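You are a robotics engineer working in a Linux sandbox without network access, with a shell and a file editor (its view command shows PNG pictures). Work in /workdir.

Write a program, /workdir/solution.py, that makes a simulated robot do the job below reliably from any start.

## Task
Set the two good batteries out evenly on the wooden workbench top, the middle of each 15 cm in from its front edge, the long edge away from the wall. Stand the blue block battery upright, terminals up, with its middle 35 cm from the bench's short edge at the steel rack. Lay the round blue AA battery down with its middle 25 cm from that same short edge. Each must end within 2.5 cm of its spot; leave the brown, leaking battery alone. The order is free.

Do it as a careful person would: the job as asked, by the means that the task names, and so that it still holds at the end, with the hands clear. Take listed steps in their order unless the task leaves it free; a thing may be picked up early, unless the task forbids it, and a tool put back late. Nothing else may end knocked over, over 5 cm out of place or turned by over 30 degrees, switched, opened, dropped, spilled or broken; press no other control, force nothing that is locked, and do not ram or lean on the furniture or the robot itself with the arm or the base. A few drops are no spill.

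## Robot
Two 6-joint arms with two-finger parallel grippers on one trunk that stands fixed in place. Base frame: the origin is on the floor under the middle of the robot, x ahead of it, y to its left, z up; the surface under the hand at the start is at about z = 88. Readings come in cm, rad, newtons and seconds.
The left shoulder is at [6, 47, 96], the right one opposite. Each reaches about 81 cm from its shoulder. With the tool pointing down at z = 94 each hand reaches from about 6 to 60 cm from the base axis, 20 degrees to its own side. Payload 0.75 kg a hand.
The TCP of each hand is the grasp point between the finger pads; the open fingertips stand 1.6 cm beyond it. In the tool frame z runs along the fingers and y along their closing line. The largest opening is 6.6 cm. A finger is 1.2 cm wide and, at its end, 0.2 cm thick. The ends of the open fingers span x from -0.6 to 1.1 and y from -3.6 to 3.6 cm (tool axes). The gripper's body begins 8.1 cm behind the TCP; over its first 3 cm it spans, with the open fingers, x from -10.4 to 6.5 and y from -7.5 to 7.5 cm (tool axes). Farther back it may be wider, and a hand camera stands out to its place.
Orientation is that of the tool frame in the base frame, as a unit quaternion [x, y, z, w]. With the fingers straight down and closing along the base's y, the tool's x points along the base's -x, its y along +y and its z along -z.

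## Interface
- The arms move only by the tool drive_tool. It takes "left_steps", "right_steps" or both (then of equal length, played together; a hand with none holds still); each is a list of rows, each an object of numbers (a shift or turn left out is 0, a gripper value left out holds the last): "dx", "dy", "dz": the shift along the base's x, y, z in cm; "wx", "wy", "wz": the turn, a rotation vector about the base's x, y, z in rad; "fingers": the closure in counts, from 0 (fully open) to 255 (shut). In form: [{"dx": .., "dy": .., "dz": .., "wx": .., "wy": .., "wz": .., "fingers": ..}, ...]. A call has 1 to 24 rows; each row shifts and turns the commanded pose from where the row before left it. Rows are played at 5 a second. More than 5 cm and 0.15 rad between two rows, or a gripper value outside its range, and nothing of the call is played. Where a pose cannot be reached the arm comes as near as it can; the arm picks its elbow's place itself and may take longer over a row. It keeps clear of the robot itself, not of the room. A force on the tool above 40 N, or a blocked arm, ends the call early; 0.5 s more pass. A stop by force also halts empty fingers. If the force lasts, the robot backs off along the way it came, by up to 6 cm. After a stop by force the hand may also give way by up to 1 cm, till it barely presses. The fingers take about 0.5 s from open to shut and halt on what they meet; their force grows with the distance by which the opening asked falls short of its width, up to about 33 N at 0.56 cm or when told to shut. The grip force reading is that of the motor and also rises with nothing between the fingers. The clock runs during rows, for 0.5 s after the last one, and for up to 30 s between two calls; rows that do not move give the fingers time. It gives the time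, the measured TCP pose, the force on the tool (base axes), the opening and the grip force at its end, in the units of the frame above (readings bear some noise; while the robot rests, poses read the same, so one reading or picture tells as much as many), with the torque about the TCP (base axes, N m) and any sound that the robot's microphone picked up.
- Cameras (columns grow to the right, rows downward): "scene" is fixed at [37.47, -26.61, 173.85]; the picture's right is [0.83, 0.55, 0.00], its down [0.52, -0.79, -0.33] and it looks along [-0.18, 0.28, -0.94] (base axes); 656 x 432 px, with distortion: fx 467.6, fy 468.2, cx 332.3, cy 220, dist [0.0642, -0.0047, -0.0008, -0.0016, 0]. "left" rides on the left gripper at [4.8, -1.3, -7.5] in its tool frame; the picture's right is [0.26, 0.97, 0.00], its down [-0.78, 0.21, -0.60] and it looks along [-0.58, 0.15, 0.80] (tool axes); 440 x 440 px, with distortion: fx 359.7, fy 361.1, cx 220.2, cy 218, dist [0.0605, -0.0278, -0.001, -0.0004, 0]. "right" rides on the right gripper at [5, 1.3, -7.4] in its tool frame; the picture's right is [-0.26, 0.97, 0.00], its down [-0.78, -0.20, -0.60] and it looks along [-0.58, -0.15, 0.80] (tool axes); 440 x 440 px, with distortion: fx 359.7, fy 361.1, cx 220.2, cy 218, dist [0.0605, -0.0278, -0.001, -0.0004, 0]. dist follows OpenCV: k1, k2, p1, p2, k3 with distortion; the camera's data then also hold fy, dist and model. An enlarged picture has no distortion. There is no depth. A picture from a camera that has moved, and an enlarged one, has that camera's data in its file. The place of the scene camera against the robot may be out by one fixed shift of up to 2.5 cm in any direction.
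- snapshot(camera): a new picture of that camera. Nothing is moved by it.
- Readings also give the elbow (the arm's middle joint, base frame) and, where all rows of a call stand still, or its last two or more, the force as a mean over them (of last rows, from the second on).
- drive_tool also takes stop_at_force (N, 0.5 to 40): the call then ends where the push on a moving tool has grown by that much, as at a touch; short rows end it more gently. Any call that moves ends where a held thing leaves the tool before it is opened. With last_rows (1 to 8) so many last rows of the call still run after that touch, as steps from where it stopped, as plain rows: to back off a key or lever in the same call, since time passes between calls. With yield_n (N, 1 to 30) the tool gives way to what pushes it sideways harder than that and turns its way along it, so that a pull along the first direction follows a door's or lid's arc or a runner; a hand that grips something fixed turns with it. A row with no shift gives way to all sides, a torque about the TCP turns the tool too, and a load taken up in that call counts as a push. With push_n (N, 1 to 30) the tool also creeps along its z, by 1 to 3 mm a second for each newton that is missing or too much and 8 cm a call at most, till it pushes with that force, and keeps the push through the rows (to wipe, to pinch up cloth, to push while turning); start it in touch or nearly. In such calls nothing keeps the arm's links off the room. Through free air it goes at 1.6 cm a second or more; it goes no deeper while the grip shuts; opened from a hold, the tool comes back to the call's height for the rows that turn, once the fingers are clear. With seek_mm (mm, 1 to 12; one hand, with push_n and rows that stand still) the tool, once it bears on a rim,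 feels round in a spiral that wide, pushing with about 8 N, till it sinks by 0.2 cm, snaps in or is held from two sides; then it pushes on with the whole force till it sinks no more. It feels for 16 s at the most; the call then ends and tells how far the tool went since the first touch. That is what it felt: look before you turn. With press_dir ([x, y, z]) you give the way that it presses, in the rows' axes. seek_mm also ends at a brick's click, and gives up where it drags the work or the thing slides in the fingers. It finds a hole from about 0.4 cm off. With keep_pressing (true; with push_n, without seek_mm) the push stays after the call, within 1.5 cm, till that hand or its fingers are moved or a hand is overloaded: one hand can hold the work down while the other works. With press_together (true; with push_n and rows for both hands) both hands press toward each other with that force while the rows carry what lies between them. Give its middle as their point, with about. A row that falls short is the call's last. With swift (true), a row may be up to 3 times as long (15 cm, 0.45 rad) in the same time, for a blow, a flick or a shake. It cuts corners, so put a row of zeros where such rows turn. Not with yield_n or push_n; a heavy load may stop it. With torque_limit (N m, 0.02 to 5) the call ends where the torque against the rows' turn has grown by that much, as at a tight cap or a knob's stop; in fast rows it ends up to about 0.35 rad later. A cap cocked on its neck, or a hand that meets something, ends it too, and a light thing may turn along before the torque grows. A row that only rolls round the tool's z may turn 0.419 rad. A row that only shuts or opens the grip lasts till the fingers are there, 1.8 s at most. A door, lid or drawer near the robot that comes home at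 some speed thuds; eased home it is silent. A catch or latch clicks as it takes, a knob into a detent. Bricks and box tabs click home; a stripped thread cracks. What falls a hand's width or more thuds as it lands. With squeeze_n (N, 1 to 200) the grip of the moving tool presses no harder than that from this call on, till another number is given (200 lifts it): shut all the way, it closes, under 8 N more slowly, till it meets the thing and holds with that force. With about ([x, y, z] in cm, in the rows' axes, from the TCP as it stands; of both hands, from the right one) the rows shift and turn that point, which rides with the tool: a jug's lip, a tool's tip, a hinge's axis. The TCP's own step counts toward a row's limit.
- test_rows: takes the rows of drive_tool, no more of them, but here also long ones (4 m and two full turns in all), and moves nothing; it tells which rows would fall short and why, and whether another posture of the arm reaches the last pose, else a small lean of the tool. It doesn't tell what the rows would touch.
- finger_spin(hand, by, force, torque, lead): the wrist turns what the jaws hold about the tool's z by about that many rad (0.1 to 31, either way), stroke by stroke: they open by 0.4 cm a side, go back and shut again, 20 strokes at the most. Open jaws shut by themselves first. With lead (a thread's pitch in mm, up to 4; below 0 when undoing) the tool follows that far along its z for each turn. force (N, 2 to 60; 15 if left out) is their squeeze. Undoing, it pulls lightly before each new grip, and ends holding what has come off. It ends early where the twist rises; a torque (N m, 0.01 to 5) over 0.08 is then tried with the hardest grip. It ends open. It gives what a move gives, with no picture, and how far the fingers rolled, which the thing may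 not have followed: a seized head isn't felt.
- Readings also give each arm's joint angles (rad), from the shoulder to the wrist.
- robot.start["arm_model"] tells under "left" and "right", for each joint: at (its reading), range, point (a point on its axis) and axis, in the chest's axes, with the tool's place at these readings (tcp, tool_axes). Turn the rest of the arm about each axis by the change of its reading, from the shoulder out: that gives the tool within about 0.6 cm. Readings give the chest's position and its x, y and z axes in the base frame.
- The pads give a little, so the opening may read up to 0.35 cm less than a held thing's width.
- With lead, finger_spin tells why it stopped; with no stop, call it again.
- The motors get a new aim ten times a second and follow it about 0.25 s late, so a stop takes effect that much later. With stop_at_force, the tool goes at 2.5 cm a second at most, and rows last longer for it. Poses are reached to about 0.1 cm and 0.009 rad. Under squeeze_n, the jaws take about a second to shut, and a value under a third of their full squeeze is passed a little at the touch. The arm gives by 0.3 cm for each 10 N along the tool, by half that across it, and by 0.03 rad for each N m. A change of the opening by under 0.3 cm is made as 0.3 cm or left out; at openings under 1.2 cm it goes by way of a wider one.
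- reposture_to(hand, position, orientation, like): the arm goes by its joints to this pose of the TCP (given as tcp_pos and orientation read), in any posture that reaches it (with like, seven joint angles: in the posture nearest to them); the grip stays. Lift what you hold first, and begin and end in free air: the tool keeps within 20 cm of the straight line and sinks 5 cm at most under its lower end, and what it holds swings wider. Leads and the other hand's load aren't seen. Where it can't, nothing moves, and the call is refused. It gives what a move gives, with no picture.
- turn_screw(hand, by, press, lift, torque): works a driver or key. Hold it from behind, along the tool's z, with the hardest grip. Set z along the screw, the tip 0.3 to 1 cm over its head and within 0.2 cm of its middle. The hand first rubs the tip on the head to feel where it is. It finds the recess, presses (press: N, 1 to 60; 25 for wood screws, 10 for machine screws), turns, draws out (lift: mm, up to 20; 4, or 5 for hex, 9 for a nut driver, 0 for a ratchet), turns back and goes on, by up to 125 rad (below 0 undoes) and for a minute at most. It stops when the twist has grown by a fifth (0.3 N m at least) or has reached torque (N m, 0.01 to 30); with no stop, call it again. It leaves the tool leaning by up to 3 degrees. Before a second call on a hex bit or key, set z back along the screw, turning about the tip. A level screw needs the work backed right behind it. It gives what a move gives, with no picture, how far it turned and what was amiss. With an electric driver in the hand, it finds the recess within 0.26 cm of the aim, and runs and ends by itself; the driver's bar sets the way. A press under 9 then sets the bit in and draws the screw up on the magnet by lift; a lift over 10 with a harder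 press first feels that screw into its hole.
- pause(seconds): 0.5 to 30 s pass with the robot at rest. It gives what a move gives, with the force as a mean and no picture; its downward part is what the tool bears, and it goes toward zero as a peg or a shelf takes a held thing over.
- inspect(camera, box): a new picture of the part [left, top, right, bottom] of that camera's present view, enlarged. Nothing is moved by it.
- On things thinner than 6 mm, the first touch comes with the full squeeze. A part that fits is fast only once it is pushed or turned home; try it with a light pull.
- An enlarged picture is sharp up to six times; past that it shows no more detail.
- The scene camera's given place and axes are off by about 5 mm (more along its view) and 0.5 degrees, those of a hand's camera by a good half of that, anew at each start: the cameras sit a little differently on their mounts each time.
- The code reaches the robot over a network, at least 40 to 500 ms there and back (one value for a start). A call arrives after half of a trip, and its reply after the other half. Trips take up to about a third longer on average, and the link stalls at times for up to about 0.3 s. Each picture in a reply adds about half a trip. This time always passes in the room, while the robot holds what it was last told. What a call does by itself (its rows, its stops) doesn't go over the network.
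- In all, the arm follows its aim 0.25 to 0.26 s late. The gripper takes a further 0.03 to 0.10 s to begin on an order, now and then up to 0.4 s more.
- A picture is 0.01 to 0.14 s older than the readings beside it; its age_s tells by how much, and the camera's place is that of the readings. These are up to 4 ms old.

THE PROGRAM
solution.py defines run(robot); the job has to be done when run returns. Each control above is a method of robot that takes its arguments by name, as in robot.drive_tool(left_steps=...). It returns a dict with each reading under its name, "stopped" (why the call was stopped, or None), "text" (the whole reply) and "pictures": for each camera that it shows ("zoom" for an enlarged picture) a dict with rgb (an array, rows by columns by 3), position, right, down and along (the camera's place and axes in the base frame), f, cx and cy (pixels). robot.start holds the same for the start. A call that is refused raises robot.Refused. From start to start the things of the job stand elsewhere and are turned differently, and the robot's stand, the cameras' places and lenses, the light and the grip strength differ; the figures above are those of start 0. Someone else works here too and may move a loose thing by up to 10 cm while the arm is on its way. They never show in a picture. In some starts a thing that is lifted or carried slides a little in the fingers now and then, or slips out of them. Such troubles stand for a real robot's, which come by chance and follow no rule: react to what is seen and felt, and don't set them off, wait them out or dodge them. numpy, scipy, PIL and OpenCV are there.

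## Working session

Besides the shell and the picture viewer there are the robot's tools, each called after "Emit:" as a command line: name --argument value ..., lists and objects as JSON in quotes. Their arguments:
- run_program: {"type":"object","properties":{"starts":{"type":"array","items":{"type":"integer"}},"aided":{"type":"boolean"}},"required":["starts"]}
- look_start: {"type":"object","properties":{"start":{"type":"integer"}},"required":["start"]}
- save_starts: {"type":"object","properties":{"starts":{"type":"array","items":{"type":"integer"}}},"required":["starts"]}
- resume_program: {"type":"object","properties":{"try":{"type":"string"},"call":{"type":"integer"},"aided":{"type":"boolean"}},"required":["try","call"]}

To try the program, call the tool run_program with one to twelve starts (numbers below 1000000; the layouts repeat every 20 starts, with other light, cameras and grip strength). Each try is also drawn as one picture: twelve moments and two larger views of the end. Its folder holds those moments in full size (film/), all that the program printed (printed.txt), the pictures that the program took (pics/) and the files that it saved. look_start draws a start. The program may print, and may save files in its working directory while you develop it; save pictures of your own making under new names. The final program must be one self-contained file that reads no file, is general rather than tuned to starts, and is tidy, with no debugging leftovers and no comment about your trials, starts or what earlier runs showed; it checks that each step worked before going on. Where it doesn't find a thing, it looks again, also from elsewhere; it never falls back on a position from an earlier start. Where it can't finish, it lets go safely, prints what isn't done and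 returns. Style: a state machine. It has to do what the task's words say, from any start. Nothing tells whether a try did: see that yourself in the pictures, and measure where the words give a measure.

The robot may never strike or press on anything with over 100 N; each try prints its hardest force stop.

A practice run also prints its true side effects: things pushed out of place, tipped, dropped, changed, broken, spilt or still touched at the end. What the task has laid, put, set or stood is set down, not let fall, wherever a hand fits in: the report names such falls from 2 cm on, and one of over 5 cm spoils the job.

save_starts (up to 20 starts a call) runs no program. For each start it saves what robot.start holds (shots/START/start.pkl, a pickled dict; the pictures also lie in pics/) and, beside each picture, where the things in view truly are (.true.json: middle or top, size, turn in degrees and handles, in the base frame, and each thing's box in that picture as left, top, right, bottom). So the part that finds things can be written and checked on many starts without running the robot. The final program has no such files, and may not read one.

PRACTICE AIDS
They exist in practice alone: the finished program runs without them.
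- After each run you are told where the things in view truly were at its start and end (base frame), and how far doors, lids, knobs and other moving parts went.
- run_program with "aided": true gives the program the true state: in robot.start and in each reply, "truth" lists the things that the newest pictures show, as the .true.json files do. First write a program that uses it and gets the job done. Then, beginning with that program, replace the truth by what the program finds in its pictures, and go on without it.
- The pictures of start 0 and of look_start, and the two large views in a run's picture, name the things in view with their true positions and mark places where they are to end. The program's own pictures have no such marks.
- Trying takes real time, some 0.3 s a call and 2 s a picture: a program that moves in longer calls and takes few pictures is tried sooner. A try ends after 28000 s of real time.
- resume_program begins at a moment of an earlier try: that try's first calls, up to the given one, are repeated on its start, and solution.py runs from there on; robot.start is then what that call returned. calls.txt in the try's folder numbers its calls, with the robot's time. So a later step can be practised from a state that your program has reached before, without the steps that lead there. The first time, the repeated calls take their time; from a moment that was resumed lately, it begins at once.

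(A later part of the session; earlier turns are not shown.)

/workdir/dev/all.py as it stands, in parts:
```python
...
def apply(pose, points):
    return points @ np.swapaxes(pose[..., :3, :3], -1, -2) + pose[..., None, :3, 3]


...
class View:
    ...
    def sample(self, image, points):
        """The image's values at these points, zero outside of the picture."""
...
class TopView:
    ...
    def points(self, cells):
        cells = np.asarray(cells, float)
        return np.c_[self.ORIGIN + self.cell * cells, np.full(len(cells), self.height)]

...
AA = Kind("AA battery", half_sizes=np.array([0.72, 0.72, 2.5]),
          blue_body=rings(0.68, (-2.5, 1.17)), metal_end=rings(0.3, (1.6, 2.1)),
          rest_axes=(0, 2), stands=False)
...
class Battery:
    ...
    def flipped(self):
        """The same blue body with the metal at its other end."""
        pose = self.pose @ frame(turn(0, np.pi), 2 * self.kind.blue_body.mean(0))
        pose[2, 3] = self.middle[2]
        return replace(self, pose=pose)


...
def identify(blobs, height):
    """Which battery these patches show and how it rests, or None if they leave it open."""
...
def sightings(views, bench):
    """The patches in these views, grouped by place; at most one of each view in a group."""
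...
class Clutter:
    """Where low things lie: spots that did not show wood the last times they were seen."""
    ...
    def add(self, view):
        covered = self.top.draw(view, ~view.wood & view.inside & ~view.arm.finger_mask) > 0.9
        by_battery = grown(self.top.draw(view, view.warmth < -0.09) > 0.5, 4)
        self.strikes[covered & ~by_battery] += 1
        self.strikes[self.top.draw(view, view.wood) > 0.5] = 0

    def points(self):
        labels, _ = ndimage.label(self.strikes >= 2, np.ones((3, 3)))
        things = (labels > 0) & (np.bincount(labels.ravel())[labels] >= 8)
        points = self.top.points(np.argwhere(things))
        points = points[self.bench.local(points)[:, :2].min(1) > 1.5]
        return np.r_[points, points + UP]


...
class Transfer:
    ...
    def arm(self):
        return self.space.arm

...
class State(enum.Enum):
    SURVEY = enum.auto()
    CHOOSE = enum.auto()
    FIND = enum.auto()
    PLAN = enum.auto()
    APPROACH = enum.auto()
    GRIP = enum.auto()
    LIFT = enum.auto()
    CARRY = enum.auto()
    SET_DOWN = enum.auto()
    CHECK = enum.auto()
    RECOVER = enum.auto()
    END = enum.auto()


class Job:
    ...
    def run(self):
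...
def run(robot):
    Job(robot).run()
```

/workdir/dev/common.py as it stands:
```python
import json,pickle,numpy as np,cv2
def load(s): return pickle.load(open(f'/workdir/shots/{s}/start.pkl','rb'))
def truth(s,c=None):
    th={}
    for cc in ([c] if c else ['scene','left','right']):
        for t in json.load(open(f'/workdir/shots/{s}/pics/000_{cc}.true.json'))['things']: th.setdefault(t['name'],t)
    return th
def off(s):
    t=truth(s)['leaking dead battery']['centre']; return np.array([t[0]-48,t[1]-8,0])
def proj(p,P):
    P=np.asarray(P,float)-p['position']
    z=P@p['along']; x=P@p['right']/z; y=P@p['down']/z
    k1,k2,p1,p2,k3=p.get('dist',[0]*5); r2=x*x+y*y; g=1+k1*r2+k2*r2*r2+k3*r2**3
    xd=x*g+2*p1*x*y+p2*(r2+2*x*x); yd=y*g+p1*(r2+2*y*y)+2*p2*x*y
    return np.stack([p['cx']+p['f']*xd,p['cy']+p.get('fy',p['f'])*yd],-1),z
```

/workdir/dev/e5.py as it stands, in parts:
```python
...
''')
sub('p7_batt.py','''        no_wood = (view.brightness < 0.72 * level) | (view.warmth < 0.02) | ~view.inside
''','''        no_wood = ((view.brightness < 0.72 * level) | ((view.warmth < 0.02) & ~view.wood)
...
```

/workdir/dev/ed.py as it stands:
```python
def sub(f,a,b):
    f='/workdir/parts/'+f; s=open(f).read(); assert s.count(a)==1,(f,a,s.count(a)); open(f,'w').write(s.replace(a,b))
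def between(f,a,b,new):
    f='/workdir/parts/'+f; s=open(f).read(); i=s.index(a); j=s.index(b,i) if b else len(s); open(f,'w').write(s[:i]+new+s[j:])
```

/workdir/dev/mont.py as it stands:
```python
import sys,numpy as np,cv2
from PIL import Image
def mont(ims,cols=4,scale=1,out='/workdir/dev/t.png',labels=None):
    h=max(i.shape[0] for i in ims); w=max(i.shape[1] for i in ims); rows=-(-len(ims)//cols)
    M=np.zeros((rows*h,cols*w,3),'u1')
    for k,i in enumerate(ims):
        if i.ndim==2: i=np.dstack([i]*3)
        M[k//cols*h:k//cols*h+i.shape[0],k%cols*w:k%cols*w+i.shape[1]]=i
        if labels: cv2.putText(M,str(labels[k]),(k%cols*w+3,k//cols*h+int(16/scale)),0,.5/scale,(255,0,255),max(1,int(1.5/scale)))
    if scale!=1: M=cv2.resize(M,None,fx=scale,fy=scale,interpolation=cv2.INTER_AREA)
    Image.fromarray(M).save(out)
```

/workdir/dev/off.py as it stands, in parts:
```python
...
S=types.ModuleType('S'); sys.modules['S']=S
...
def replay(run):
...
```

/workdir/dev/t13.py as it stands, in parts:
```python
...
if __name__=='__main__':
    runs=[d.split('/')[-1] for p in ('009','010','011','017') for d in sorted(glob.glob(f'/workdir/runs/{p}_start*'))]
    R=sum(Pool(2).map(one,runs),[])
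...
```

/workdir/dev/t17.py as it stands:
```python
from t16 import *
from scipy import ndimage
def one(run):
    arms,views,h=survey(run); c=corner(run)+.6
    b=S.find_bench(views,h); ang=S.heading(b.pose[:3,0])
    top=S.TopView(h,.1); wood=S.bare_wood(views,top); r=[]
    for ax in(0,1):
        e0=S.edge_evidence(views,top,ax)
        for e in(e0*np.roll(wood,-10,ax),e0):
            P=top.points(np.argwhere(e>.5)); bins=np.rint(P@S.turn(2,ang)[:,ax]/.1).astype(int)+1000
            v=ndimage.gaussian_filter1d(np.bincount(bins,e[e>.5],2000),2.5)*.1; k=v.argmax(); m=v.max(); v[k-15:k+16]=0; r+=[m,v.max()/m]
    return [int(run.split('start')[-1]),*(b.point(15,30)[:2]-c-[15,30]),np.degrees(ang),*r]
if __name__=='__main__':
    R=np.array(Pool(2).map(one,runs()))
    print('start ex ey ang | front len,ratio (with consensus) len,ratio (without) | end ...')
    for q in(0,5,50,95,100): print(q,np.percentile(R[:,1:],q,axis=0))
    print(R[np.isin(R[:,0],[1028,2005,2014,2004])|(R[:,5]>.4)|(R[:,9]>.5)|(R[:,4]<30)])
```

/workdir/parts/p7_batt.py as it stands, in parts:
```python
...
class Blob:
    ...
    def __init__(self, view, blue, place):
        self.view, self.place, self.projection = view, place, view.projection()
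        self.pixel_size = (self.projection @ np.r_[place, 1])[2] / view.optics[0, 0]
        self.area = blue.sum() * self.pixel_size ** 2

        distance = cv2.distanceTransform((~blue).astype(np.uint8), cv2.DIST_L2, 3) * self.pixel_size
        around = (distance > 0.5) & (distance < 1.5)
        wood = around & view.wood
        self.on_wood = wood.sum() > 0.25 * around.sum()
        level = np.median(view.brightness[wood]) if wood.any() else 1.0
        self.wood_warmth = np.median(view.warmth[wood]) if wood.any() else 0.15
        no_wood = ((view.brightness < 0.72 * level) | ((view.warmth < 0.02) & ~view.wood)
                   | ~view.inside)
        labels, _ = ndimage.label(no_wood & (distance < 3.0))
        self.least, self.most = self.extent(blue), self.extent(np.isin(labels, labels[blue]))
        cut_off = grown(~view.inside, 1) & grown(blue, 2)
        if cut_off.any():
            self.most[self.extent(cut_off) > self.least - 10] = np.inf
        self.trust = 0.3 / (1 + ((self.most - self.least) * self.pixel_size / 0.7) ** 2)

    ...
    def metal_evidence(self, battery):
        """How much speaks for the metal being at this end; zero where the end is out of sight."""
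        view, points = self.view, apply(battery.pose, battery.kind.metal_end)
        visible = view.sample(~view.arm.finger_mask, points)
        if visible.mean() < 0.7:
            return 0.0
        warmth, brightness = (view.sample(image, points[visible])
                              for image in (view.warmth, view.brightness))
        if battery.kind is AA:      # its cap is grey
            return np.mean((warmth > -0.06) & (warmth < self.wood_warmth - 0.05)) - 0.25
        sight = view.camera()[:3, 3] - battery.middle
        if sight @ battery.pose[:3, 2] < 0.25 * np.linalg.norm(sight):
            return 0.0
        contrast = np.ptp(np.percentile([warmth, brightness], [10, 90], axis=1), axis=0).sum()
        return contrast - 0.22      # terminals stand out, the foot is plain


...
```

```bash
cd /workdir/dev && cat > t19.py <<'EOF'
from t13 import *
runs=[d.split('/')[-1] for p in ('009','010','011','017') for d in sorted(glob.glob(f'/workdir/runs/{p}_start*'))]
R=[r for r in sum(Pool(2).map(one,runs),[]) if r[3]=='AA' and r[7] is not None]
for k,r in enumerate(R):
    if r[6]<0.4: print(r[0],r[1],r[6],r[7],r[8],'| near',[(q[1],q[6],q[7][:2].tolist()) for q in R[max(k-1,0):k+2] if q is not r and q[0]==r[0]])
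job,L,view,txt=replay('011_start8'); cl=S.Clutter(job.bench); state='SURVEY'; o=off(8)[:2]
for l in txt.split('\n'):
    if l.startswith('STATE'): state=l.split()[1]
    elif l.startswith('  pic') and state in('SURVEY','FIND','APPROACH','CHECK'):
        cl.add(view(int(l.split()[1]))); P=cl.points()[:,:2]-o; P=P[:len(P)//2]
        m=(P[:,0]<50)&(P[:,1]<42)&(P[:,1]>-33)&(np.linalg.norm(P-[48,8],axis=1)>4.5)&(np.linalg.norm(P-[35.6,31],axis=1)>6)
        if m.sum(): print(l,state,m.sum(),(P[m]+o).min(0),(P[m]+o).max(0))
EOF
OMP_NUM_THREADS=1 python t19.py | cut -c1-200 | head -30
```

```text
010_start7 144 0.09 [ 0.9 -0.3 -0. ] [16.2 25.2] | near [(110, 1.12, [-1.0, 0.0]), (179, 0.53, [-1.0, 0.1])]
011_start12 179 0.38 [-0.7  0.7 -0. ] [15.  24.7] | near [(116, 1.22, [-0.7, 0.7]), (219, 1.16, [-0.7, 0.7])]
011_start13 175 0.19 [-0.9  0.5 -0. ] [15.  25.1] | near [(116, 0.66, [-0.9, 0.5])]
011_start8 139 0.12 [-1.   0.3 -0. ] [14.9 25.1] | near [(106, 1.25, [-1.0, 0.3])]
017_start2005 48 0.19 [-0.9  0.5 -0. ] [12.   9.7] | near [(44, 0.81, [-0.9, 0.5]), (80, 0.12, [1.0, -0.2])]
017_start2005 80 0.12 [ 1.  -0.2 -0. ] [16.3 25.1] | near [(48, 0.19, [-0.9, 0.5]), (99, 0.34, [-1.0, 0.3])]
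017_start2005 99 0.34 [-1.   0.3 -0. ] [14.2 23.7] | near [(80, 0.12, [1.0, -0.2]), (132, 1.0, [-0.3, 1.0])]
  pic 44 left SURVEY 22 [35.2 22. ] [36.8 26.8]
  pic 46 right FIND 22 [35.2 22. ] [36.8 26.8]
  pic 48 right FIND 22 [35.2 22. ] [36.8 26.8]
  pic 51 right APPROACH 22 [35.2 22. ] [36.8 26.8]
  pic 71 right FIND 22 [35.2 22. ] [36.8 26.8]
  pic 73 right FIND 22 [35.2 22. ] [36.8 26.8]
  pic 75 right APPROACH 22 [35.2 22. ] [36.8 26.8]
  pic 104 right FIND 22 [35.2 22. ] [36.8 26.8]
  pic 106 right FIND 22 [35.2 22. ] [36.8 26.8]
  pic 109 left FIND 25 [34.8 22. ] [36.8 26.8]
  pic 183 left CHECK 47 [33.2  8.4] [36.8 22. ]
```

```bash
cd /workdir/dev && cat > t20.py <<'EOF'
from off import *
from multiprocessing import Pool
def feats(b,blob):
    v=blob.view; P=S.apply(b.pose,b.kind.metal_end); vis=v.sample(~v.arm.finger_mask,P)
    if vis.mean()<.7: return np.zeros(4)
    w,br,wood=(v.sample(i,P[vis]) for i in(v.warmth,v.brightness,v.wood))
    nb=w>-0.06
    R=S.apply(b.pose,np.array([[0,y,z] for y in(-2.2,2.2) for z in(-2,0,2)])); lvl=np.median(v.sample(v.brightness,R))
    return np.array([np.mean(nb&(w<blob.wood_warmth-.05))-.25, np.mean(nb&~wood)-.25, np.mean(nb&((w<blob.wood_warmth-.05)|~wood))-.25, np.mean(nb&((w<blob.wood_warmth-.05)|(br<.8*lvl)))-.25])
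def one(run):
    job,L,view,txt=replay(run); res=[]; pics=[]; state=None
    for l in txt.split('\n'):
        if l.startswith('STATE'): state=l; pics=[]
        elif l.startswith('  pic'): pics.append(int(l.split()[1]))
        elif l.startswith('  seen') and len(pics)>=2 and 'FIND AA' in state:
            for g in S.sightings([view(i) for i in pics[-2:]],job.bench):
                if len(g)==2:
                    b=S.identify(g,job.bench.height)
                    if b and b.kind is S.AA:
                        if (run,pics[-1])==('017_start2005',80): b=b.flipped()
                        res.append([int(run[9:]),pics[-1],*sum(feats(b,x)-feats(b.flipped(),x) for x in g)])
    return res
runs=[d.split('/')[-1] for p in ('009','010','011','017') for d in sorted(glob.glob(f'/workdir/runs/{p}_start*'))]
R=np.array(sum(Pool(2).map(one,runs),[])); print(len(R))
for k in range(4): print(k,np.sort(R[:,2+k])[:8],np.median(R[:,2+k]))
print(R[R[:,0]==2005])
EOF
OMP_NUM_THREADS=1 python t20.py
```

```text
111
0 [-0.12  0.19  0.34  1.    1.03  1.03  1.03  1.06] 1.34375
1 [0.41 0.53 0.53 0.62 0.66 0.88 0.88 0.91] 1.3125
2 [0.34 0.69 0.91 1.03 1.03 1.06 1.06 1.06] 1.34375
3 [0.22 0.53 0.53 0.53 0.72 0.72 0.75 0.75] 1.46875
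[[2005.     48.      0.19    0.53    0.69    0.75]
 [2005.     80.     -0.12    0.41    0.34    0.53]
 [2005.     99.      0.34    0.66    0.91    0.97]
 [2005.    132.      1.      0.62    1.38    1.12]]
```

```bash
cd /workdir/dev && cat > e7.py <<'EOF'
from ed import *
sub('p7_batt.py','''        self.wood_warmth = np.median(view.warmth[wood]) if wood.any() else 0.15
''','')
sub('p7_batt.py','''        warmth, brightness = (view.sample(image, points[visible])
                              for image in (view.warmth, view.brightness))
        if battery.kind is AA:      # its cap is grey
            return np.mean((warmth > -0.06) & (warmth < self.wood_warmth - 0.05)) - 0.25
''','''        warmth, brightness, wood = (view.sample(image, points[visible])
                                    for image in (view.warmth, view.brightness, view.wood))
        if battery.kind is AA:      # its cap is neither blue nor wood
            return np.mean((warmth > -0.06) & ~wood) - 0.25
''')
EOF
python e7.py && OMP_NUM_THREADS=1 python t13.py && OMP_NUM_THREADS=1 python t17.py | head -7 && python final.py && cd .. && python -c "import solution" && md5sum solution.py && cp solution.py dev/final_v2.py
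```

```text
AA True 39 [0.72, 0.75, 1.03, 1.28, 1.33, 1.41, 1.53, 1.56] 3.31
AA False 166 [0.0, 0.03, 0.06, 0.16, 0.19, 0.22, 0.22, 0.31] 1.75
bl True 41 [0.39, 0.58, 0.59, 0.62, 0.63, 0.73, 0.78, 0.78] 1.91
bl False 128 [0.0, 0.1, 0.12, 0.13, 0.13, 0.14, 0.15, 0.15] 1.07
009_start15 115 False bl 2 1.19 1.83 None None
009_start18 119 False bl 2 0.97 1.18 None None
011_start8 139 False bl 1 0.02 0.0 None None
017_start2005 44 True bl 1 0.22 0.8 None None
017_start2015 44 True bl 1 0.33 0.68 None None
start ex ey ang | front len,ratio (with consensus) len,ratio (without) | end ...
0 [ -0.76  -0.77  -1.05  49.38   0.    52.8    0.   204.3    0.03 210.39   0.05]
5 [ -0.66  -0.39  -0.9   78.26   0.    78.99   0.   214.81   0.04 224.37   0.05]
50 [  0.06   0.1    0.   106.06   0.03 107.59   0.04 244.52   0.08 251.87   0.08]
95 [  0.56   0.35   0.46 128.22   0.07 128.73   0.16 283.15   0.1  291.42   0.13]
100 [  0.81   0.44   0.6  131.64   0.08 135.95   0.43 294.85   0.13 305.18   0.15]
[[2004.      0.23   -0.19   -0.9    99.09    0.03  100.23    0.04  234.51    0.09  245.84    0.08]
unused ['_', '__init__', 'approach', 'carry', 'check', 'choose', 'find', 'lift', 'plan', 'recover', 'survey']
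undefined ['entries']
1436 lines
af912dbf6136d856aa6472193beeab54  solution.py
```

Emit:
run_program --starts '[7000,7001,7002,7003,7004,7005,7006,7007,7008,7009,1028,2005]'

```text
start 7000: the program ran to its end; ended at 194 s after 126 calls; force stops 0; side effects: none; picture: runs/018_start7000/film.png
truly, at the start (base frame, cm): block battery middle [40.7, 10.2, 90.4], turned 112.0 degrees; workbench top top [52.6, 45.0, 88.0], turned -90.0 degrees; aa battery middle [30.3, -29.5, 88.7], turned -30.0 degrees; leaking dead battery middle [48.0, 8.0, 88.7], turned -90.0 degrees; insulating tape middle [35.6, 31.0, 88.9], turned -90.0 degrees; desk lamp middle [58.7, -21.0, 110.8], turned -110.0 degrees; desk lamp switch middle [63.8, -27.9, 90.2], slid to -0.0 (shut 0.0, open 0.2); battery bin middle [67.6, 18.0, 94.2], turned -90.0 degrees
truly, at the end (base frame, cm): block battery middle [37.3, 0.7, 90.4], turned 104.0 degrees; workbench top top [52.6, 45.0, 88.0], turned -90.0 degrees; aa battery middle [37.5, -9.2, 88.7], turned 0.0 degrees; insulating tape middle [35.6, 31.0, 88.9], turned -90.0 degrees; kitchen scale tare button middle [31.0, 51.5, 89.9], slid to -0.0 (shut 0.0, open 0.2); leaking dead battery middle [48.0, 8.0, 88.7], turned -90.0 degrees; kitchen scale middle [39.6, 57.0, 88.9], turned -90.0 degrees; desk lamp middle [58.7, -21.0, 110.8], turned -110.0 degrees
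truly, parts that move: desk lamp switch slides from 0 (shut) to 2 (open) mm: -0 at the start, -0 to -0 on the way, -0 at the end; kitchen scale tare button slides from 0 (shut) to 2 (open) mm: -0 at the start, -0 to -0 on the way, -0 at the end; right workbench drawer slides from 0 (shut) to 385 (open) mm: 0 at the start, 0 to 0 on the way, 0 at the end
APPROACH: the AA battery is not where it was
The AA battery is in its place.
The block battery is in its place.

start 7001: the program ran to its end; ended at 233 s after 120 calls; force stops 0; side effects: none; picture: runs/018_start7001/film.png
truly, at the start (base frame, cm): block battery middle [44.7, 24.8, 90.4], turned -76.0 degrees; workbench top top [57.6, 45.0, 88.0], turned -90.0 degrees; aa battery middle [37.1, -22.8, 88.7], turned -30.0 degrees; insulating tape middle [40.6, 31.0, 88.9], turned -90.0 degrees; leaking dead battery middle [53.0, 8.0, 88.7], turned -90.0 degrees; desk lamp middle [63.7, -21.0, 110.8], turned -110.0 degrees; desk lamp switch middle [68.8, -27.9, 90.2], slid to -0.0 (shut 0.0, open 0.2)
truly, at the end (base frame, cm): block battery middle [42.2, 0.7, 90.4], turned -61.0 degrees; workbench top top [57.6, 45.0, 88.0], turned -90.0 degrees; aa battery middle [42.4, -8.7, 88.7], turned -15.0 degrees; insulating tape middle [40.6, 31.0, 88.9], turned -90.0 degrees; leaking dead battery middle [53.0, 8.0, 88.7], turned -90.0 degrees; right workbench drawer middle [45.3, 9.6, 75.8], slid to 0.0 (shut 0.0, open 38.5); kitchen scale middle [44.6, 57.0, 88.9], turned -90.0 degrees
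truly, parts that move: desk lamp switch slides from 0 (shut) to 2 (open) mm: -0 at the start, -0 to -0 on the way, -0 at the end; right workbench drawer slides from 0 (shut) to 385 (open) mm: 0 at the start, 0 to 0 on the way, 0 at the end; kitchen scale tare button slides from 0 (shut) to 2 (open) mm: -0 at the start, -0 to -0 on the way, -0 at the end; radio tuning knob turns from 0 (shut) to 270 (open) degrees: 0 at the start, 0 to 0 on the way, 0 at the end; radio volume knob turns from 0 (shut) to 270 (open) degrees: 0 at the start, 0 to 0 on the way, 0 at the end
The AA battery is in its place.
The block battery is in its place.

start 7002: the program ran to its end; ended at 208 s after 125 calls; force stops 0; side effects: none; picture: runs/018_start7002/film.png
truly, at the start (base frame, cm): block battery middle [29.8, 11.5, 90.4], turned 87.0 degrees; aa battery middle [29.2, -25.2, 88.7], turned -30.0 degrees; leaking dead battery middle [48.0, 3.0, 88.7], turned -90.0 degrees; insulating tape middle [35.6, 26.0, 88.9], turned -90.0 degrees; desk lamp middle [58.7, -26.0, 110.8], turned -110.0 degrees; desk lamp switch middle [63.8, -32.9, 90.2], slid to -0.0 (shut 0.0, open 0.2); battery bin middle [67.6, 13.0, 94.2], turned -90.0 degrees
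truly, at the end (base frame, cm): block battery middle [37.5, -4.1, 90.4], turned 60.0 degrees; workbench top top [52.6, 40.0, 88.0], turned -90.0 degrees; aa battery middle [37.2, -14.4, 88.7], turned -15.0 degrees; insulating tape middle [35.6, 26.0, 88.9], turned -90.0 degrees; leaking dead battery middle [48.0, 3.0, 88.7], turned -90.0 degrees; desk lamp middle [58.7, -26.0, 110.8], turned -110.0 degrees
truly, parts that move: desk lamp switch slides from 0 (shut) to 2 (open) mm: -0 at the start, -0 to -0 on the way, -0 at the end; kitchen scale tare button slides from 0 (shut) to 2 (open) mm: -0 at the start, -0 to -0 on the way, -0 at the end; right workbench drawer slides from 0 (shut) to 385 (open) mm: 0 at the start, 0 to 0 on the way, 0 at the end
The AA battery is in its place.
The block battery is in its place.

start 7003: the program ran to its end; ended at 199 s after 120 calls; force stops 0; side effects: none; picture: runs/018_start7003/film.png
truly, at the start (base frame, cm): block battery middle [36.9, 20.2, 90.4], turned 61.0 degrees; aa battery middle [31.5, -27.1, 88.7], turned -30.0 degrees; leaking dead battery middle [48.0, 8.0, 88.7], turned -90.0 degrees; insulating tape middle [35.6, 31.0, 88.9], turned -90.0 degrees; desk lamp middle [58.7, -21.0, 110.8], turned -110.0 degrees; desk lamp switch middle [63.8, -27.9, 90.2], slid to -0.0 (shut 0.0, open 0.2); battery bin middle [67.6, 18.0, 94.2], turned -90.0 degrees
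truly, at the end (base frame, cm): block battery middle [39.1, 0.3, 90.4], turned 46.0 degrees; workbench top top [52.6, 45.0, 88.0], turned -90.0 degrees; aa battery middle [37.2, -9.3, 88.7], turned -14.0 degrees; insulating tape middle [35.6, 31.0, 88.9], turned -90.0 degrees; kitchen scale tare button middle [31.0, 51.5, 89.9], slid to -0.0 (shut 0.0, open 0.2); leaking dead battery middle [48.0, 8.0, 88.7], turned -90.0 degrees; kitchen scale middle [39.6, 57.0, 88.9], turned -90.0 degrees; desk lamp middle [58.7, -21.0, 110.8], turned -110.0 degrees
truly, parts that move: desk lamp switch slides from 0 (shut) to 2 (open) mm: -0 at the start, -0 to -0 on the way, -0 at the end; kitchen scale tare button slides from 0 (shut) to 2 (open) mm: -0 at the start, -0 to -0 on the way, -0 at the end
The AA battery is in its place.
The block battery is in its place.

start 7004: the program ran to its end; ended at 195 s after 119 calls; force stops 0; side effects: none; picture: runs/018_start7004/film.png
truly, at the start (base frame, cm): block battery middle [30.9, 10.8, 90.4], turned 121.0 degrees; workbench top top [52.6, 45.0, 88.0], turned -90.0 degrees; aa battery middle [30.7, -23.1, 88.7], turned -30.0 degrees; leaking dead battery middle [48.0, 8.0, 88.7], turned -90.0 degrees; insulating tape middle [35.6, 31.0, 88.9], turned -90.0 degrees; desk lamp middle [58.7, -21.0, 110.8], turned -110.0 degrees; desk lamp switch middle [63.8, -27.9, 90.2], slid to -0.0 (shut 0.0, open 0.2); battery bin middle [67.6, 18.0, 94.2], turned -90.0 degrees
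truly, at the end (base frame, cm): block battery middle [37.3, 0.4, 90.4], turned 120.0 degrees; workbench top top [52.6, 45.0, 88.0], turned -90.0 degrees; aa battery middle [37.5, -9.1, 88.7], turned -14.0 degrees; insulating tape middle [35.6, 31.0, 88.9], turned -90.0 degrees; leaking dead battery middle [48.0, 8.0, 88.7], turned -90.0 degrees; desk lamp middle [58.7, -21.0, 110.8], turned -110.0 degrees
truly, parts that move: desk lamp switch slides from 0 (shut) to 2 (open) mm: -0 at the start, -0 to -0 on the way, -0 at the end; right workbench drawer slides from 0 (shut) to 385 (open) mm: 0 at the start, 0 to 0 on the way, 0 at the end
The AA battery is in its place.
The block battery is in its place.

start 7005: the program ran to its end; ended at 191 s after 122 calls; force stops 0; side effects: none; picture: runs/018_start7005/film.png
truly, at the start (base frame, cm): block battery middle [40.9, 15.7, 90.4], turned -32.0 degrees; workbench top top [52.6, 45.0, 88.0], turned -90.0 degrees; aa battery middle [34.4, -24.6, 88.7], turned -30.0 degrees; leaking dead battery middle [48.0, 8.0, 88.7], turned -90.0 degrees; insulating tape middle [35.6, 31.0, 88.9], turned -90.0 degrees; desk lamp middle [58.7, -21.0, 110.8], turned -110.0 degrees; battery bin middle [67.6, 18.0, 94.2], turned -90.0 degrees; desk lamp switch middle [63.8, -27.9, 90.2], slid to -0.0 (shut 0.0, open 0.2)
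truly, at the end (base frame, cm): block battery middle [37.5, 0.5, 90.4], turned -44.0 degrees; workbench top top [52.6, 45.0, 88.0], turned -90.0 degrees; aa battery middle [37.5, -9.4, 88.7], turned -14.0 degrees; insulating tape middle [35.6, 31.0, 88.9], turned -90.0 degrees; kitchen scale tare button middle [31.0, 51.5, 89.9], slid to -0.0 (shut 0.0, open 0.2); leaking dead battery middle [48.0, 8.0, 88.7], turned -90.0 degrees; kitchen scale middle [39.6, 57.0, 88.9], turned -90.0 degrees; desk lamp middle [58.7, -21.0, 110.8], turned -110.0 degrees
truly, parts that move: desk lamp switch slides from 0 (shut) to 2 (open) mm: -0 at the start, -0 to -0 on the way, -0 at the end; kitchen scale tare button slides from 0 (shut) to 2 (open) mm: -0 at the start, -0 to -0 on the way, -0 at the end; right workbench drawer slides from 0 (shut) to 385 (open) mm: 0 at the start, 0 to 0 on the way, 0 at the end; radio tuning knob turns from 0 (shut) to 270 (open) degrees: 0 at the start, 0 to 0 on the way, 0 at the end; radio volume knob turns from 0 (shut) to 270 (open) degrees: 0 at the start, 0 to 0 on the way, 0 at the end
The AA battery is in its place.
The block battery is in its place.

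start 7006: the program ran to its end; ended at 264 s after 124 calls; force stops 0; side effects: none; picture: runs/018_start7006/film.png
truly, at the start (base frame, cm): block battery middle [45.8, 20.3, 90.4], turned -47.0 degrees; aa battery middle [28.1, -19.3, 88.7], turned -30.0 degrees; sponge middle [32.6, 82.0, 89.6]; kitchen scale middle [39.6, 52.0, 88.9], turned -90.0 degrees; leaking dead battery middle [48.0, 3.0, 88.7], turned -90.0 degrees; desk lamp middle [58.7, -26.0, 110.8], turned -110.0 degrees; desk lamp switch middle [63.8, -32.9, 90.2], slid to -0.0 (shut 0.0, open 0.2); third right parts cabinet drawer middle [74.1, 81.5, 98.2], slid to 0.0 (shut 0.0, open 12.5); bottom right parts cabinet drawer middle [74.1, 81.5, 90.9], slid to 0.0 (shut 0.0, open 12.5); radio middle [73.8, 48.1, 97.6], turned -86.0 degrees
truly, at the end (base frame, cm): block battery middle [37.2, -4.3, 90.4], turned -75.0 degrees; workbench top top [52.6, 40.0, 88.0], turned -90.0 degrees; aa battery middle [37.2, -14.6, 88.7], turned -29.0 degrees; insulating tape middle [35.6, 26.0, 88.9], turned -90.0 degrees; leaking dead battery middle [48.0, 3.0, 88.7], turned -90.0 degrees; right workbench drawer middle [40.3, 4.6, 75.8], slid to 0.0 (shut 0.0, open 38.5); desk lamp middle [58.7, -26.0, 110.8], turned -110.0 degrees
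truly, parts that move: desk lamp switch slides from 0 (shut) to 2 (open) mm: -0 at the start, -0 to -0 on the way, -0 at the end; third right parts cabinet drawer slides from 0 (shut) to 125 (open) mm: 0 at the start, 0 to 0 on the way, 0 at the end; bottom right parts cabinet drawer slides from 0 (shut) to 125 (open) mm: 0 at the start, 0 to 0 on the way, 0 at the end; kitchen scale tare button slides from 0 (shut) to 2 (open) mm: -0 at the start, -0 to -0 on the way, -0 at the end; radio tuning knob turns from 0 (shut) to 270 (open) degrees: 0 at the start, 0 to 0 on the way, 0 at the end; right workbench drawer slides from 0 (shut) to 385 (open) mm: 0 at the start, 0 to 0 on the way, 0 at the end
The AA battery is in its place.
The block battery is in its place.

start 7007: the program ran to its end; ended at 243 s after 127 calls; force stops 0; side effects: none; picture: runs/018_start7007/film.png
truly, at the start (base frame, cm): block battery middle [50.4, 13.5, 90.4], turned -29.0 degrees; aa battery middle [37.6, -32.5, 88.7], turned -30.0 degrees; kitchen scale middle [44.6, 52.0, 88.9], turned -90.0 degrees; sponge middle [37.6, 82.0, 89.6]; kitchen scale tare button middle [36.0, 46.5, 89.9], slid to -0.0 (shut 0.0, open 0.2); desk lamp middle [63.7, -26.0, 110.8], turned -110.0 degrees; desk lamp switch middle [68.8, -32.9, 90.2], slid to -0.0 (shut 0.0, open 0.2); leaking dead battery middle [53.0, 3.0, 88.7], turned -90.0 degrees; insulating tape middle [40.6, 26.0, 88.9], turned -90.0 degrees
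truly, at the end (base frame, cm): block battery middle [42.4, -4.8, 90.4], turned -45.0 degrees; workbench top top [57.6, 40.0, 88.0], turned -90.0 degrees; aa battery middle [42.3, -14.1, 88.7], turned -15.0 degrees; insulating tape middle [40.6, 26.0, 88.9], turned -90.0 degrees; kitchen scale tare button middle [36.0, 46.5, 89.9], slid to -0.0 (shut 0.0, open 0.2); kitchen scale middle [44.6, 52.0, 88.9], turned -90.0 degrees; leaking dead battery middle [53.0, 3.0, 88.7], turned -90.0 degrees; right workbench drawer middle [45.3, 4.6, 75.8], slid to 0.0 (shut 0.0, open 38.5)
truly, parts that move: kitchen scale tare button slides from 0 (shut) to 2 (open) mm: -0 at the start, -0 to -0 on the way, -0 at the end; desk lamp switch slides from 0 (shut) to 2 (open) mm: -0 at the start, -0 to -0 on the way, -0 at the end; right workbench drawer slides from 0 (shut) to 385 (open) mm: 0 at the start, 0 to 0 on the way, 0 at the end
APPROACH: the AA battery is not where it was
The AA battery is in its place.
The block battery is in its place.

start 7008: the program ran to its end; ended at 189 s after 121 calls; force stops 0; side effects: none; picture: runs/018_start7008/film.png
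truly, at the start (base frame, cm): block battery middle [34.9, 18.7, 90.4], turned -35.0 degrees; workbench top top [57.6, 50.0, 88.0], turned -90.0 degrees; aa battery middle [29.0, -22.5, 88.7], turned -30.0 degrees; leaking dead battery middle [53.0, 13.0, 88.7], turned -90.0 degrees; desk lamp middle [63.7, -16.0, 110.8], turned -110.0 degrees; insulating tape middle [40.6, 36.0, 88.9], turned -90.0 degrees; right workbench drawer middle [45.3, 14.6, 75.8], slid to 0.0 (shut 0.0, open 38.5); desk lamp switch middle [68.8, -22.9, 90.2], slid to -0.0 (shut 0.0, open 0.2)
truly, at the end (base frame, cm): block battery middle [42.5, 5.5, 90.4], turned -44.0 degrees; workbench top top [57.6, 50.0, 88.0], turned -90.0 degrees; aa battery middle [42.4, -4.1, 88.7], turned -14.0 degrees; insulating tape middle [40.6, 36.0, 88.9], turned -90.0 degrees; leaking dead battery middle [53.0, 13.0, 88.7], turned -90.0 degrees; kitchen scale tare button middle [36.0, 56.5, 89.9], slid to -0.0 (shut 0.0, open 0.2); right workbench drawer middle [45.3, 14.6, 75.8], slid to 0.0 (shut 0.0, open 38.5)
truly, parts that move: right workbench drawer slides from 0 (shut) to 385 (open) mm: 0 at the start, 0 to 0 on the way, 0 at the end; desk lamp switch slides from 0 (shut) to 2 (open) mm: -0 at the start, -0 to -0 on the way, -0 at the end; kitchen scale tare button slides from 0 (shut) to 2 (open) mm: -0 at the start, -0 to -0 on the way, -0 at the end
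The AA battery is in its place.
The block battery is in its place.

start 7009: the program ran to its end; ended at 215 s after 119 calls; force stops 0; side effects: none; picture: runs/018_start7009/film.png
truly, at the start (base frame, cm): block battery middle [42.5, 20.1, 90.4], turned 88.0 degrees; workbench top top [52.6, 50.0, 88.0], turned -90.0 degrees; aa battery middle [29.3, -19.9, 88.7], turned -30.0 degrees; kitchen scale middle [39.6, 62.0, 88.9], turned -90.0 degrees; kitchen scale tare button middle [31.0, 56.5, 89.9], slid to -0.0 (shut 0.0, open 0.2); sponge middle [32.6, 92.0, 89.6]; leaking dead battery middle [48.0, 13.0, 88.7], turned -90.0 degrees; desk lamp middle [58.7, -16.0, 110.8], turned -110.0 degrees; insulating tape middle [35.6, 36.0, 88.9], turned -90.0 degrees; desk lamp switch middle [63.8, -22.9, 90.2], slid to -0.0 (shut 0.0, open 0.2)
truly, at the end (base frame, cm): block battery middle [37.1, 5.5, 90.4], turned 75.0 degrees; workbench top top [52.6, 50.0, 88.0], turned -90.0 degrees; aa battery middle [37.5, -4.0, 88.7], turned -15.0 degrees; leaking dead battery middle [48.0, 13.0, 88.7], turned -90.0 degrees; right workbench drawer middle [40.3, 14.6, 75.8], slid to 0.0 (shut 0.0, open 38.5); kitchen scale tare button middle [31.0, 56.5, 89.9], slid to -0.0 (shut 0.0, open 0.2); desk lamp middle [58.7, -16.0, 110.8], turned -110.0 degrees
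truly, parts that move: kitchen scale tare button slides from 0 (shut) to 2 (open) mm: -0 at the start, -0 to -0 on the way, -0 at the end; desk lamp switch slides from 0 (shut) to 2 (open) mm: -0 at the start, -0 to -0 on the way, -0 at the end; right workbench drawer slides from 0 (shut) to 385 (open) mm: 0 at the start, 0 to 0 on the way, 0 at the end; radio tuning knob turns from 0 (shut) to 270 (open) degrees: 0 at the start, 0 to 0 on the way, 0 at the end
The AA battery is in its place.
The block battery is in its place.

start 1028: the program ran to its end; ended at 226 s after 120 calls; force stops 0; side effects: none; picture: runs/018_start1028/film.png
truly, at the start (base frame, cm): block battery middle [34.9, 18.7, 90.4], turned -35.0 degrees; workbench top top [57.6, 50.0, 88.0], turned -90.0 degrees; aa battery middle [29.0, -22.5, 88.7], turned -30.0 degrees; leaking dead battery middle [53.0, 13.0, 88.7], turned -90.0 degrees; insulating tape middle [40.6, 36.0, 88.9], turned -90.0 degrees; right workbench drawer middle [45.3, 14.6, 75.8], slid to 0.0 (shut 0.0, open 38.5); desk lamp middle [63.7, -16.0, 110.8], turned -110.0 degrees; desk lamp switch middle [68.8, -22.9, 90.2], slid to -0.0 (shut 0.0, open 0.2)
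truly, at the end (base frame, cm): block battery middle [42.6, 5.5, 90.4], turned -45.0 degrees; workbench top top [57.6, 50.0, 88.0], turned -90.0 degrees; aa battery middle [42.3, -4.6, 88.7], turned -14.0 degrees; insulating tape middle [40.6, 36.0, 88.9], turned -90.0 degrees; leaking dead battery middle [53.0, 13.0, 88.7], turned -90.0 degrees; kitchen scale tare button middle [36.0, 56.5, 89.9], slid to -0.0 (shut 0.0, open 0.2); right workbench drawer middle [45.3, 14.6, 75.8], slid to 0.0 (shut 0.0, open 38.5)
truly, parts that move: right workbench drawer slides from 0 (shut) to 385 (open) mm: 0 at the start, 0 to 0 on the way, 0 at the end; desk lamp switch slides from 0 (shut) to 2 (open) mm: -0 at the start, -0 to -0 on the way, -0 at the end; kitchen scale tare button slides from 0 (shut) to 2 (open) mm: -0 at the start, -0 to -0 on the way, -0 at the end
The block battery slid in the fingers.
The AA battery is in its place.
The block battery is in its place.

start 2005: the program ran to its end; ended at 186 s after 120 calls; force stops 0; side effects: none; picture: runs/018_start2005/film.png
truly, at the start (base frame, cm): block battery middle [40.9, 15.7, 90.4], turned -32.0 degrees; aa battery middle [34.4, -24.6, 88.7], turned -30.0 degrees; leaking dead battery middle [48.0, 8.0, 88.7], turned -90.0 degrees; insulating tape middle [35.6, 31.0, 88.9], turned -90.0 degrees; desk lamp middle [58.5, -20.7, 110.8], turned -113.0 degrees; desk lamp switch middle [63.3, -27.8, 90.2], slid to -0.0 (shut 0.0, open 0.2)
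truly, at the end (base frame, cm): block battery middle [37.5, 0.4, 90.4], turned -44.0 degrees; workbench top top [52.6, 45.0, 88.0], turned -90.0 degrees; aa battery middle [37.3, -9.1, 88.7], turned -14.0 degrees; insulating tape middle [35.6, 31.0, 88.9], turned -90.0 degrees; kitchen scale tare button middle [31.0, 51.5, 89.9], slid to -0.0 (shut 0.0, open 0.2); leaking dead battery middle [48.0, 8.0, 88.7], turned -90.0 degrees; kitchen scale middle [39.6, 57.0, 88.9], turned -90.0 degrees; desk lamp middle [58.5, -20.7, 110.8], turned -113.0 degrees; desk lamp switch middle [63.3, -27.8, 90.2], slid to -0.0 (shut 0.0, open 0.2)
truly, parts that move: desk lamp switch slides from 0 (shut) to 2 (open) mm: -0 at the start, -0 to -0 on the way, -0 at the end; kitchen scale tare button slides from 0 (shut) to 2 (open) mm: -0 at the start, -0 to -0 on the way, -0 at the end; right workbench drawer slides from 0 (shut) to 385 (open) mm: 0 at the start, 0 to 0 on the way, 0 at the end
The AA battery is in its place.
The block battery is in its place.
```

```bash
cd /workdir && md5sum solution.py dev/final_v2.py && ls runs | tail -15 && ls runs/018_start7003 runs/018_start7003/pics && cat runs/018_start7003/printed.txt && cat runs/018_start7003/calls.txt
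```

```text
af912dbf6136d856aa6472193beeab54  solution.py
af912dbf6136d856aa6472193beeab54  dev/final_v2.py
017_start2015
017_start54200
017_start54212
018_start1028
018_start2005
018_start7000
018_start7001
018_start7002
018_start7003
018_start7004
018_start7005
018_start7006
018_start7007
018_start7008
018_start7009
runs/018_start7003:
calls.txt
film
film.png
pics
printed.txt
solution.py

runs/018_start7003/pics:
000_left.json
000_left.png
000_right.json
000_right.png
000_scene.json
000_scene.png
010_right.json
010_right.png
012_right.json
012_right.png
015_right.json
015_right.png
017_right.json
017_right.png
020_right.json
020_right.png
022_right.json
022_right.png
025_right.json
025_right.png
027_right.json
027_right.png
030_right.json
030_right.png
032_right.json
032_right.png
034_left.json
034_left.png
037_left.json
037_left.png
039_left.json
039_left.png
042_left.json
042_left.png
044_left.json
044_left.png
047_left.json
047_left.png
049_left.json
049_left.png
052_left.json
052_left.png
054_left.json
054_left.png
057_right.json
057_right.png
059_right.json
059_right.png
062_right.json
062_right.png
072_right.json
072_right.png
076_right.json
076_right.png
078_right.json
078_right.png
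088_right.json
088_right.png
096_right.json
096_right.png
098_right.json
098_right.png
102_left.json
102_left.png
104_left.json
104_left.png
107_left.json
107_left.png
117_left.json
117_left.png
121_left.json
121_left.png
123_left.json
123_left.png
134_left.json
134_left.png
141_left.json
141_left.png
143_left.json
143_left.png
145_right.json
145_right.png
146_left.json
146_left.png
The AA battery is in its place.
The block battery is in its place.
1 1.2 s drive_tool
2 2.9 s drive_tool
3 5.3 s drive_tool
4 6.6 s drive_tool
5 8.3 s drive_tool
6 11.1 s drive_tool
7 12.6 s drive_tool
8 12.8 s snapshot
9 15.8 s drive_tool
10 16.0 s snapshot
11 19.4 s drive_tool
12 19.5 s snapshot
13 23.1 s drive_tool
14 23.2 s snapshot
15 26.4 s drive_tool
16 26.6 s snapshot
17 28.9 s drive_tool
18 29.1 s snapshot
19 33.7 s drive_tool
20 33.8 s snapshot
21 37.0 s drive_tool
22 37.2 s snapshot
23 40.0 s drive_tool
24 40.2 s snapshot
25 43.0 s drive_tool
26 43.1 s snapshot
27 44.7 s drive_tool
28 44.9 s snapshot
29 47.8 s drive_tool
30 48.0 s snapshot
31 51.3 s drive_tool
32 51.5 s snapshot
33 54.3 s drive_tool
34 54.4 s snapshot
35 56.8 s drive_tool
36 57.0 s snapshot
37 60.5 s drive_tool
38 60.7 s snapshot
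39 64.1 s drive_tool
40 64.2 s snapshot
41 67.0 s drive_tool
42 67.1 s snapshot
43 70.3 s drive_tool
44 70.5 s snapshot
45 75.5 s drive_tool
46 75.7 s snapshot
47 79.3 s drive_tool
48 79.4 s snapshot
49 81.7 s drive_tool
50 81.9 s snapshot
51 84.5 s drive_tool
52 86.3 s drive_tool
53 87.8 s drive_tool
54 89.2 s drive_tool
55 90.7 s drive_tool
56 92.2 s drive_tool
57 93.7 s drive_tool
58 93.9 s snapshot
59 97.2 s drive_tool
60 99.5 s drive_tool
61 99.6 s snapshot
62 103.8 s drive_tool
63 103.9 s snapshot
64 105.7 s drive_tool
65 107.2 s drive_tool
66 108.7 s drive_tool
67 110.2 s drive_tool
68 111.7 s drive_tool
69 113.2 s drive_tool
70 114.6 s drive_tool
71 114.8 s snapshot
72 116.4 s drive_tool
73 118.8 s drive_tool
74 121.1 s drive_tool
75 123.4 s drive_tool
76 125.6 s drive_tool
77 125.8 s snapshot
78 129.3 s drive_tool
79 129.5 s snapshot
80 132.2 s drive_tool
81 134.3 s drive_tool
82 134.4 s snapshot
83 138.1 s drive_tool
84 138.2 s snapshot
85 142.6 s drive_tool
86 142.8 s snapshot
87 144.8 s drive_tool
88 147.6 s drive_tool
89 149.1 s drive_tool
90 150.6 s drive_tool
91 152.1 s drive_tool
92 153.6 s drive_tool
93 155.0 s drive_tool
94 156.6 s drive_tool
95 156.7 s snapshot
96 160.7 s drive_tool
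97 162.9 s drive_tool
98 163.1 s snapshot
99 167.5 s drive_tool
100 167.7 s snapshot
101 169.6 s drive_tool
102 171.0 s drive_tool
103 172.6 s drive_tool
104 174.2 s drive_tool
105 175.6 s drive_tool
106 177.1 s drive_tool
107 178.6 s drive_tool
108 180.3 s drive_tool
109 180.4 s snapshot
110 182.0 s drive_tool
111 184.1 s drive_tool
112 187.0 s drive_tool
113 188.7 s drive_tool
114 190.6 s drive_tool
115 190.7 s snapshot
116 194.3 s drive_tool
117 194.5 s snapshot
118 198.4 s drive_tool
119 198.5 s snapshot
120 198.8 s snapshot
```

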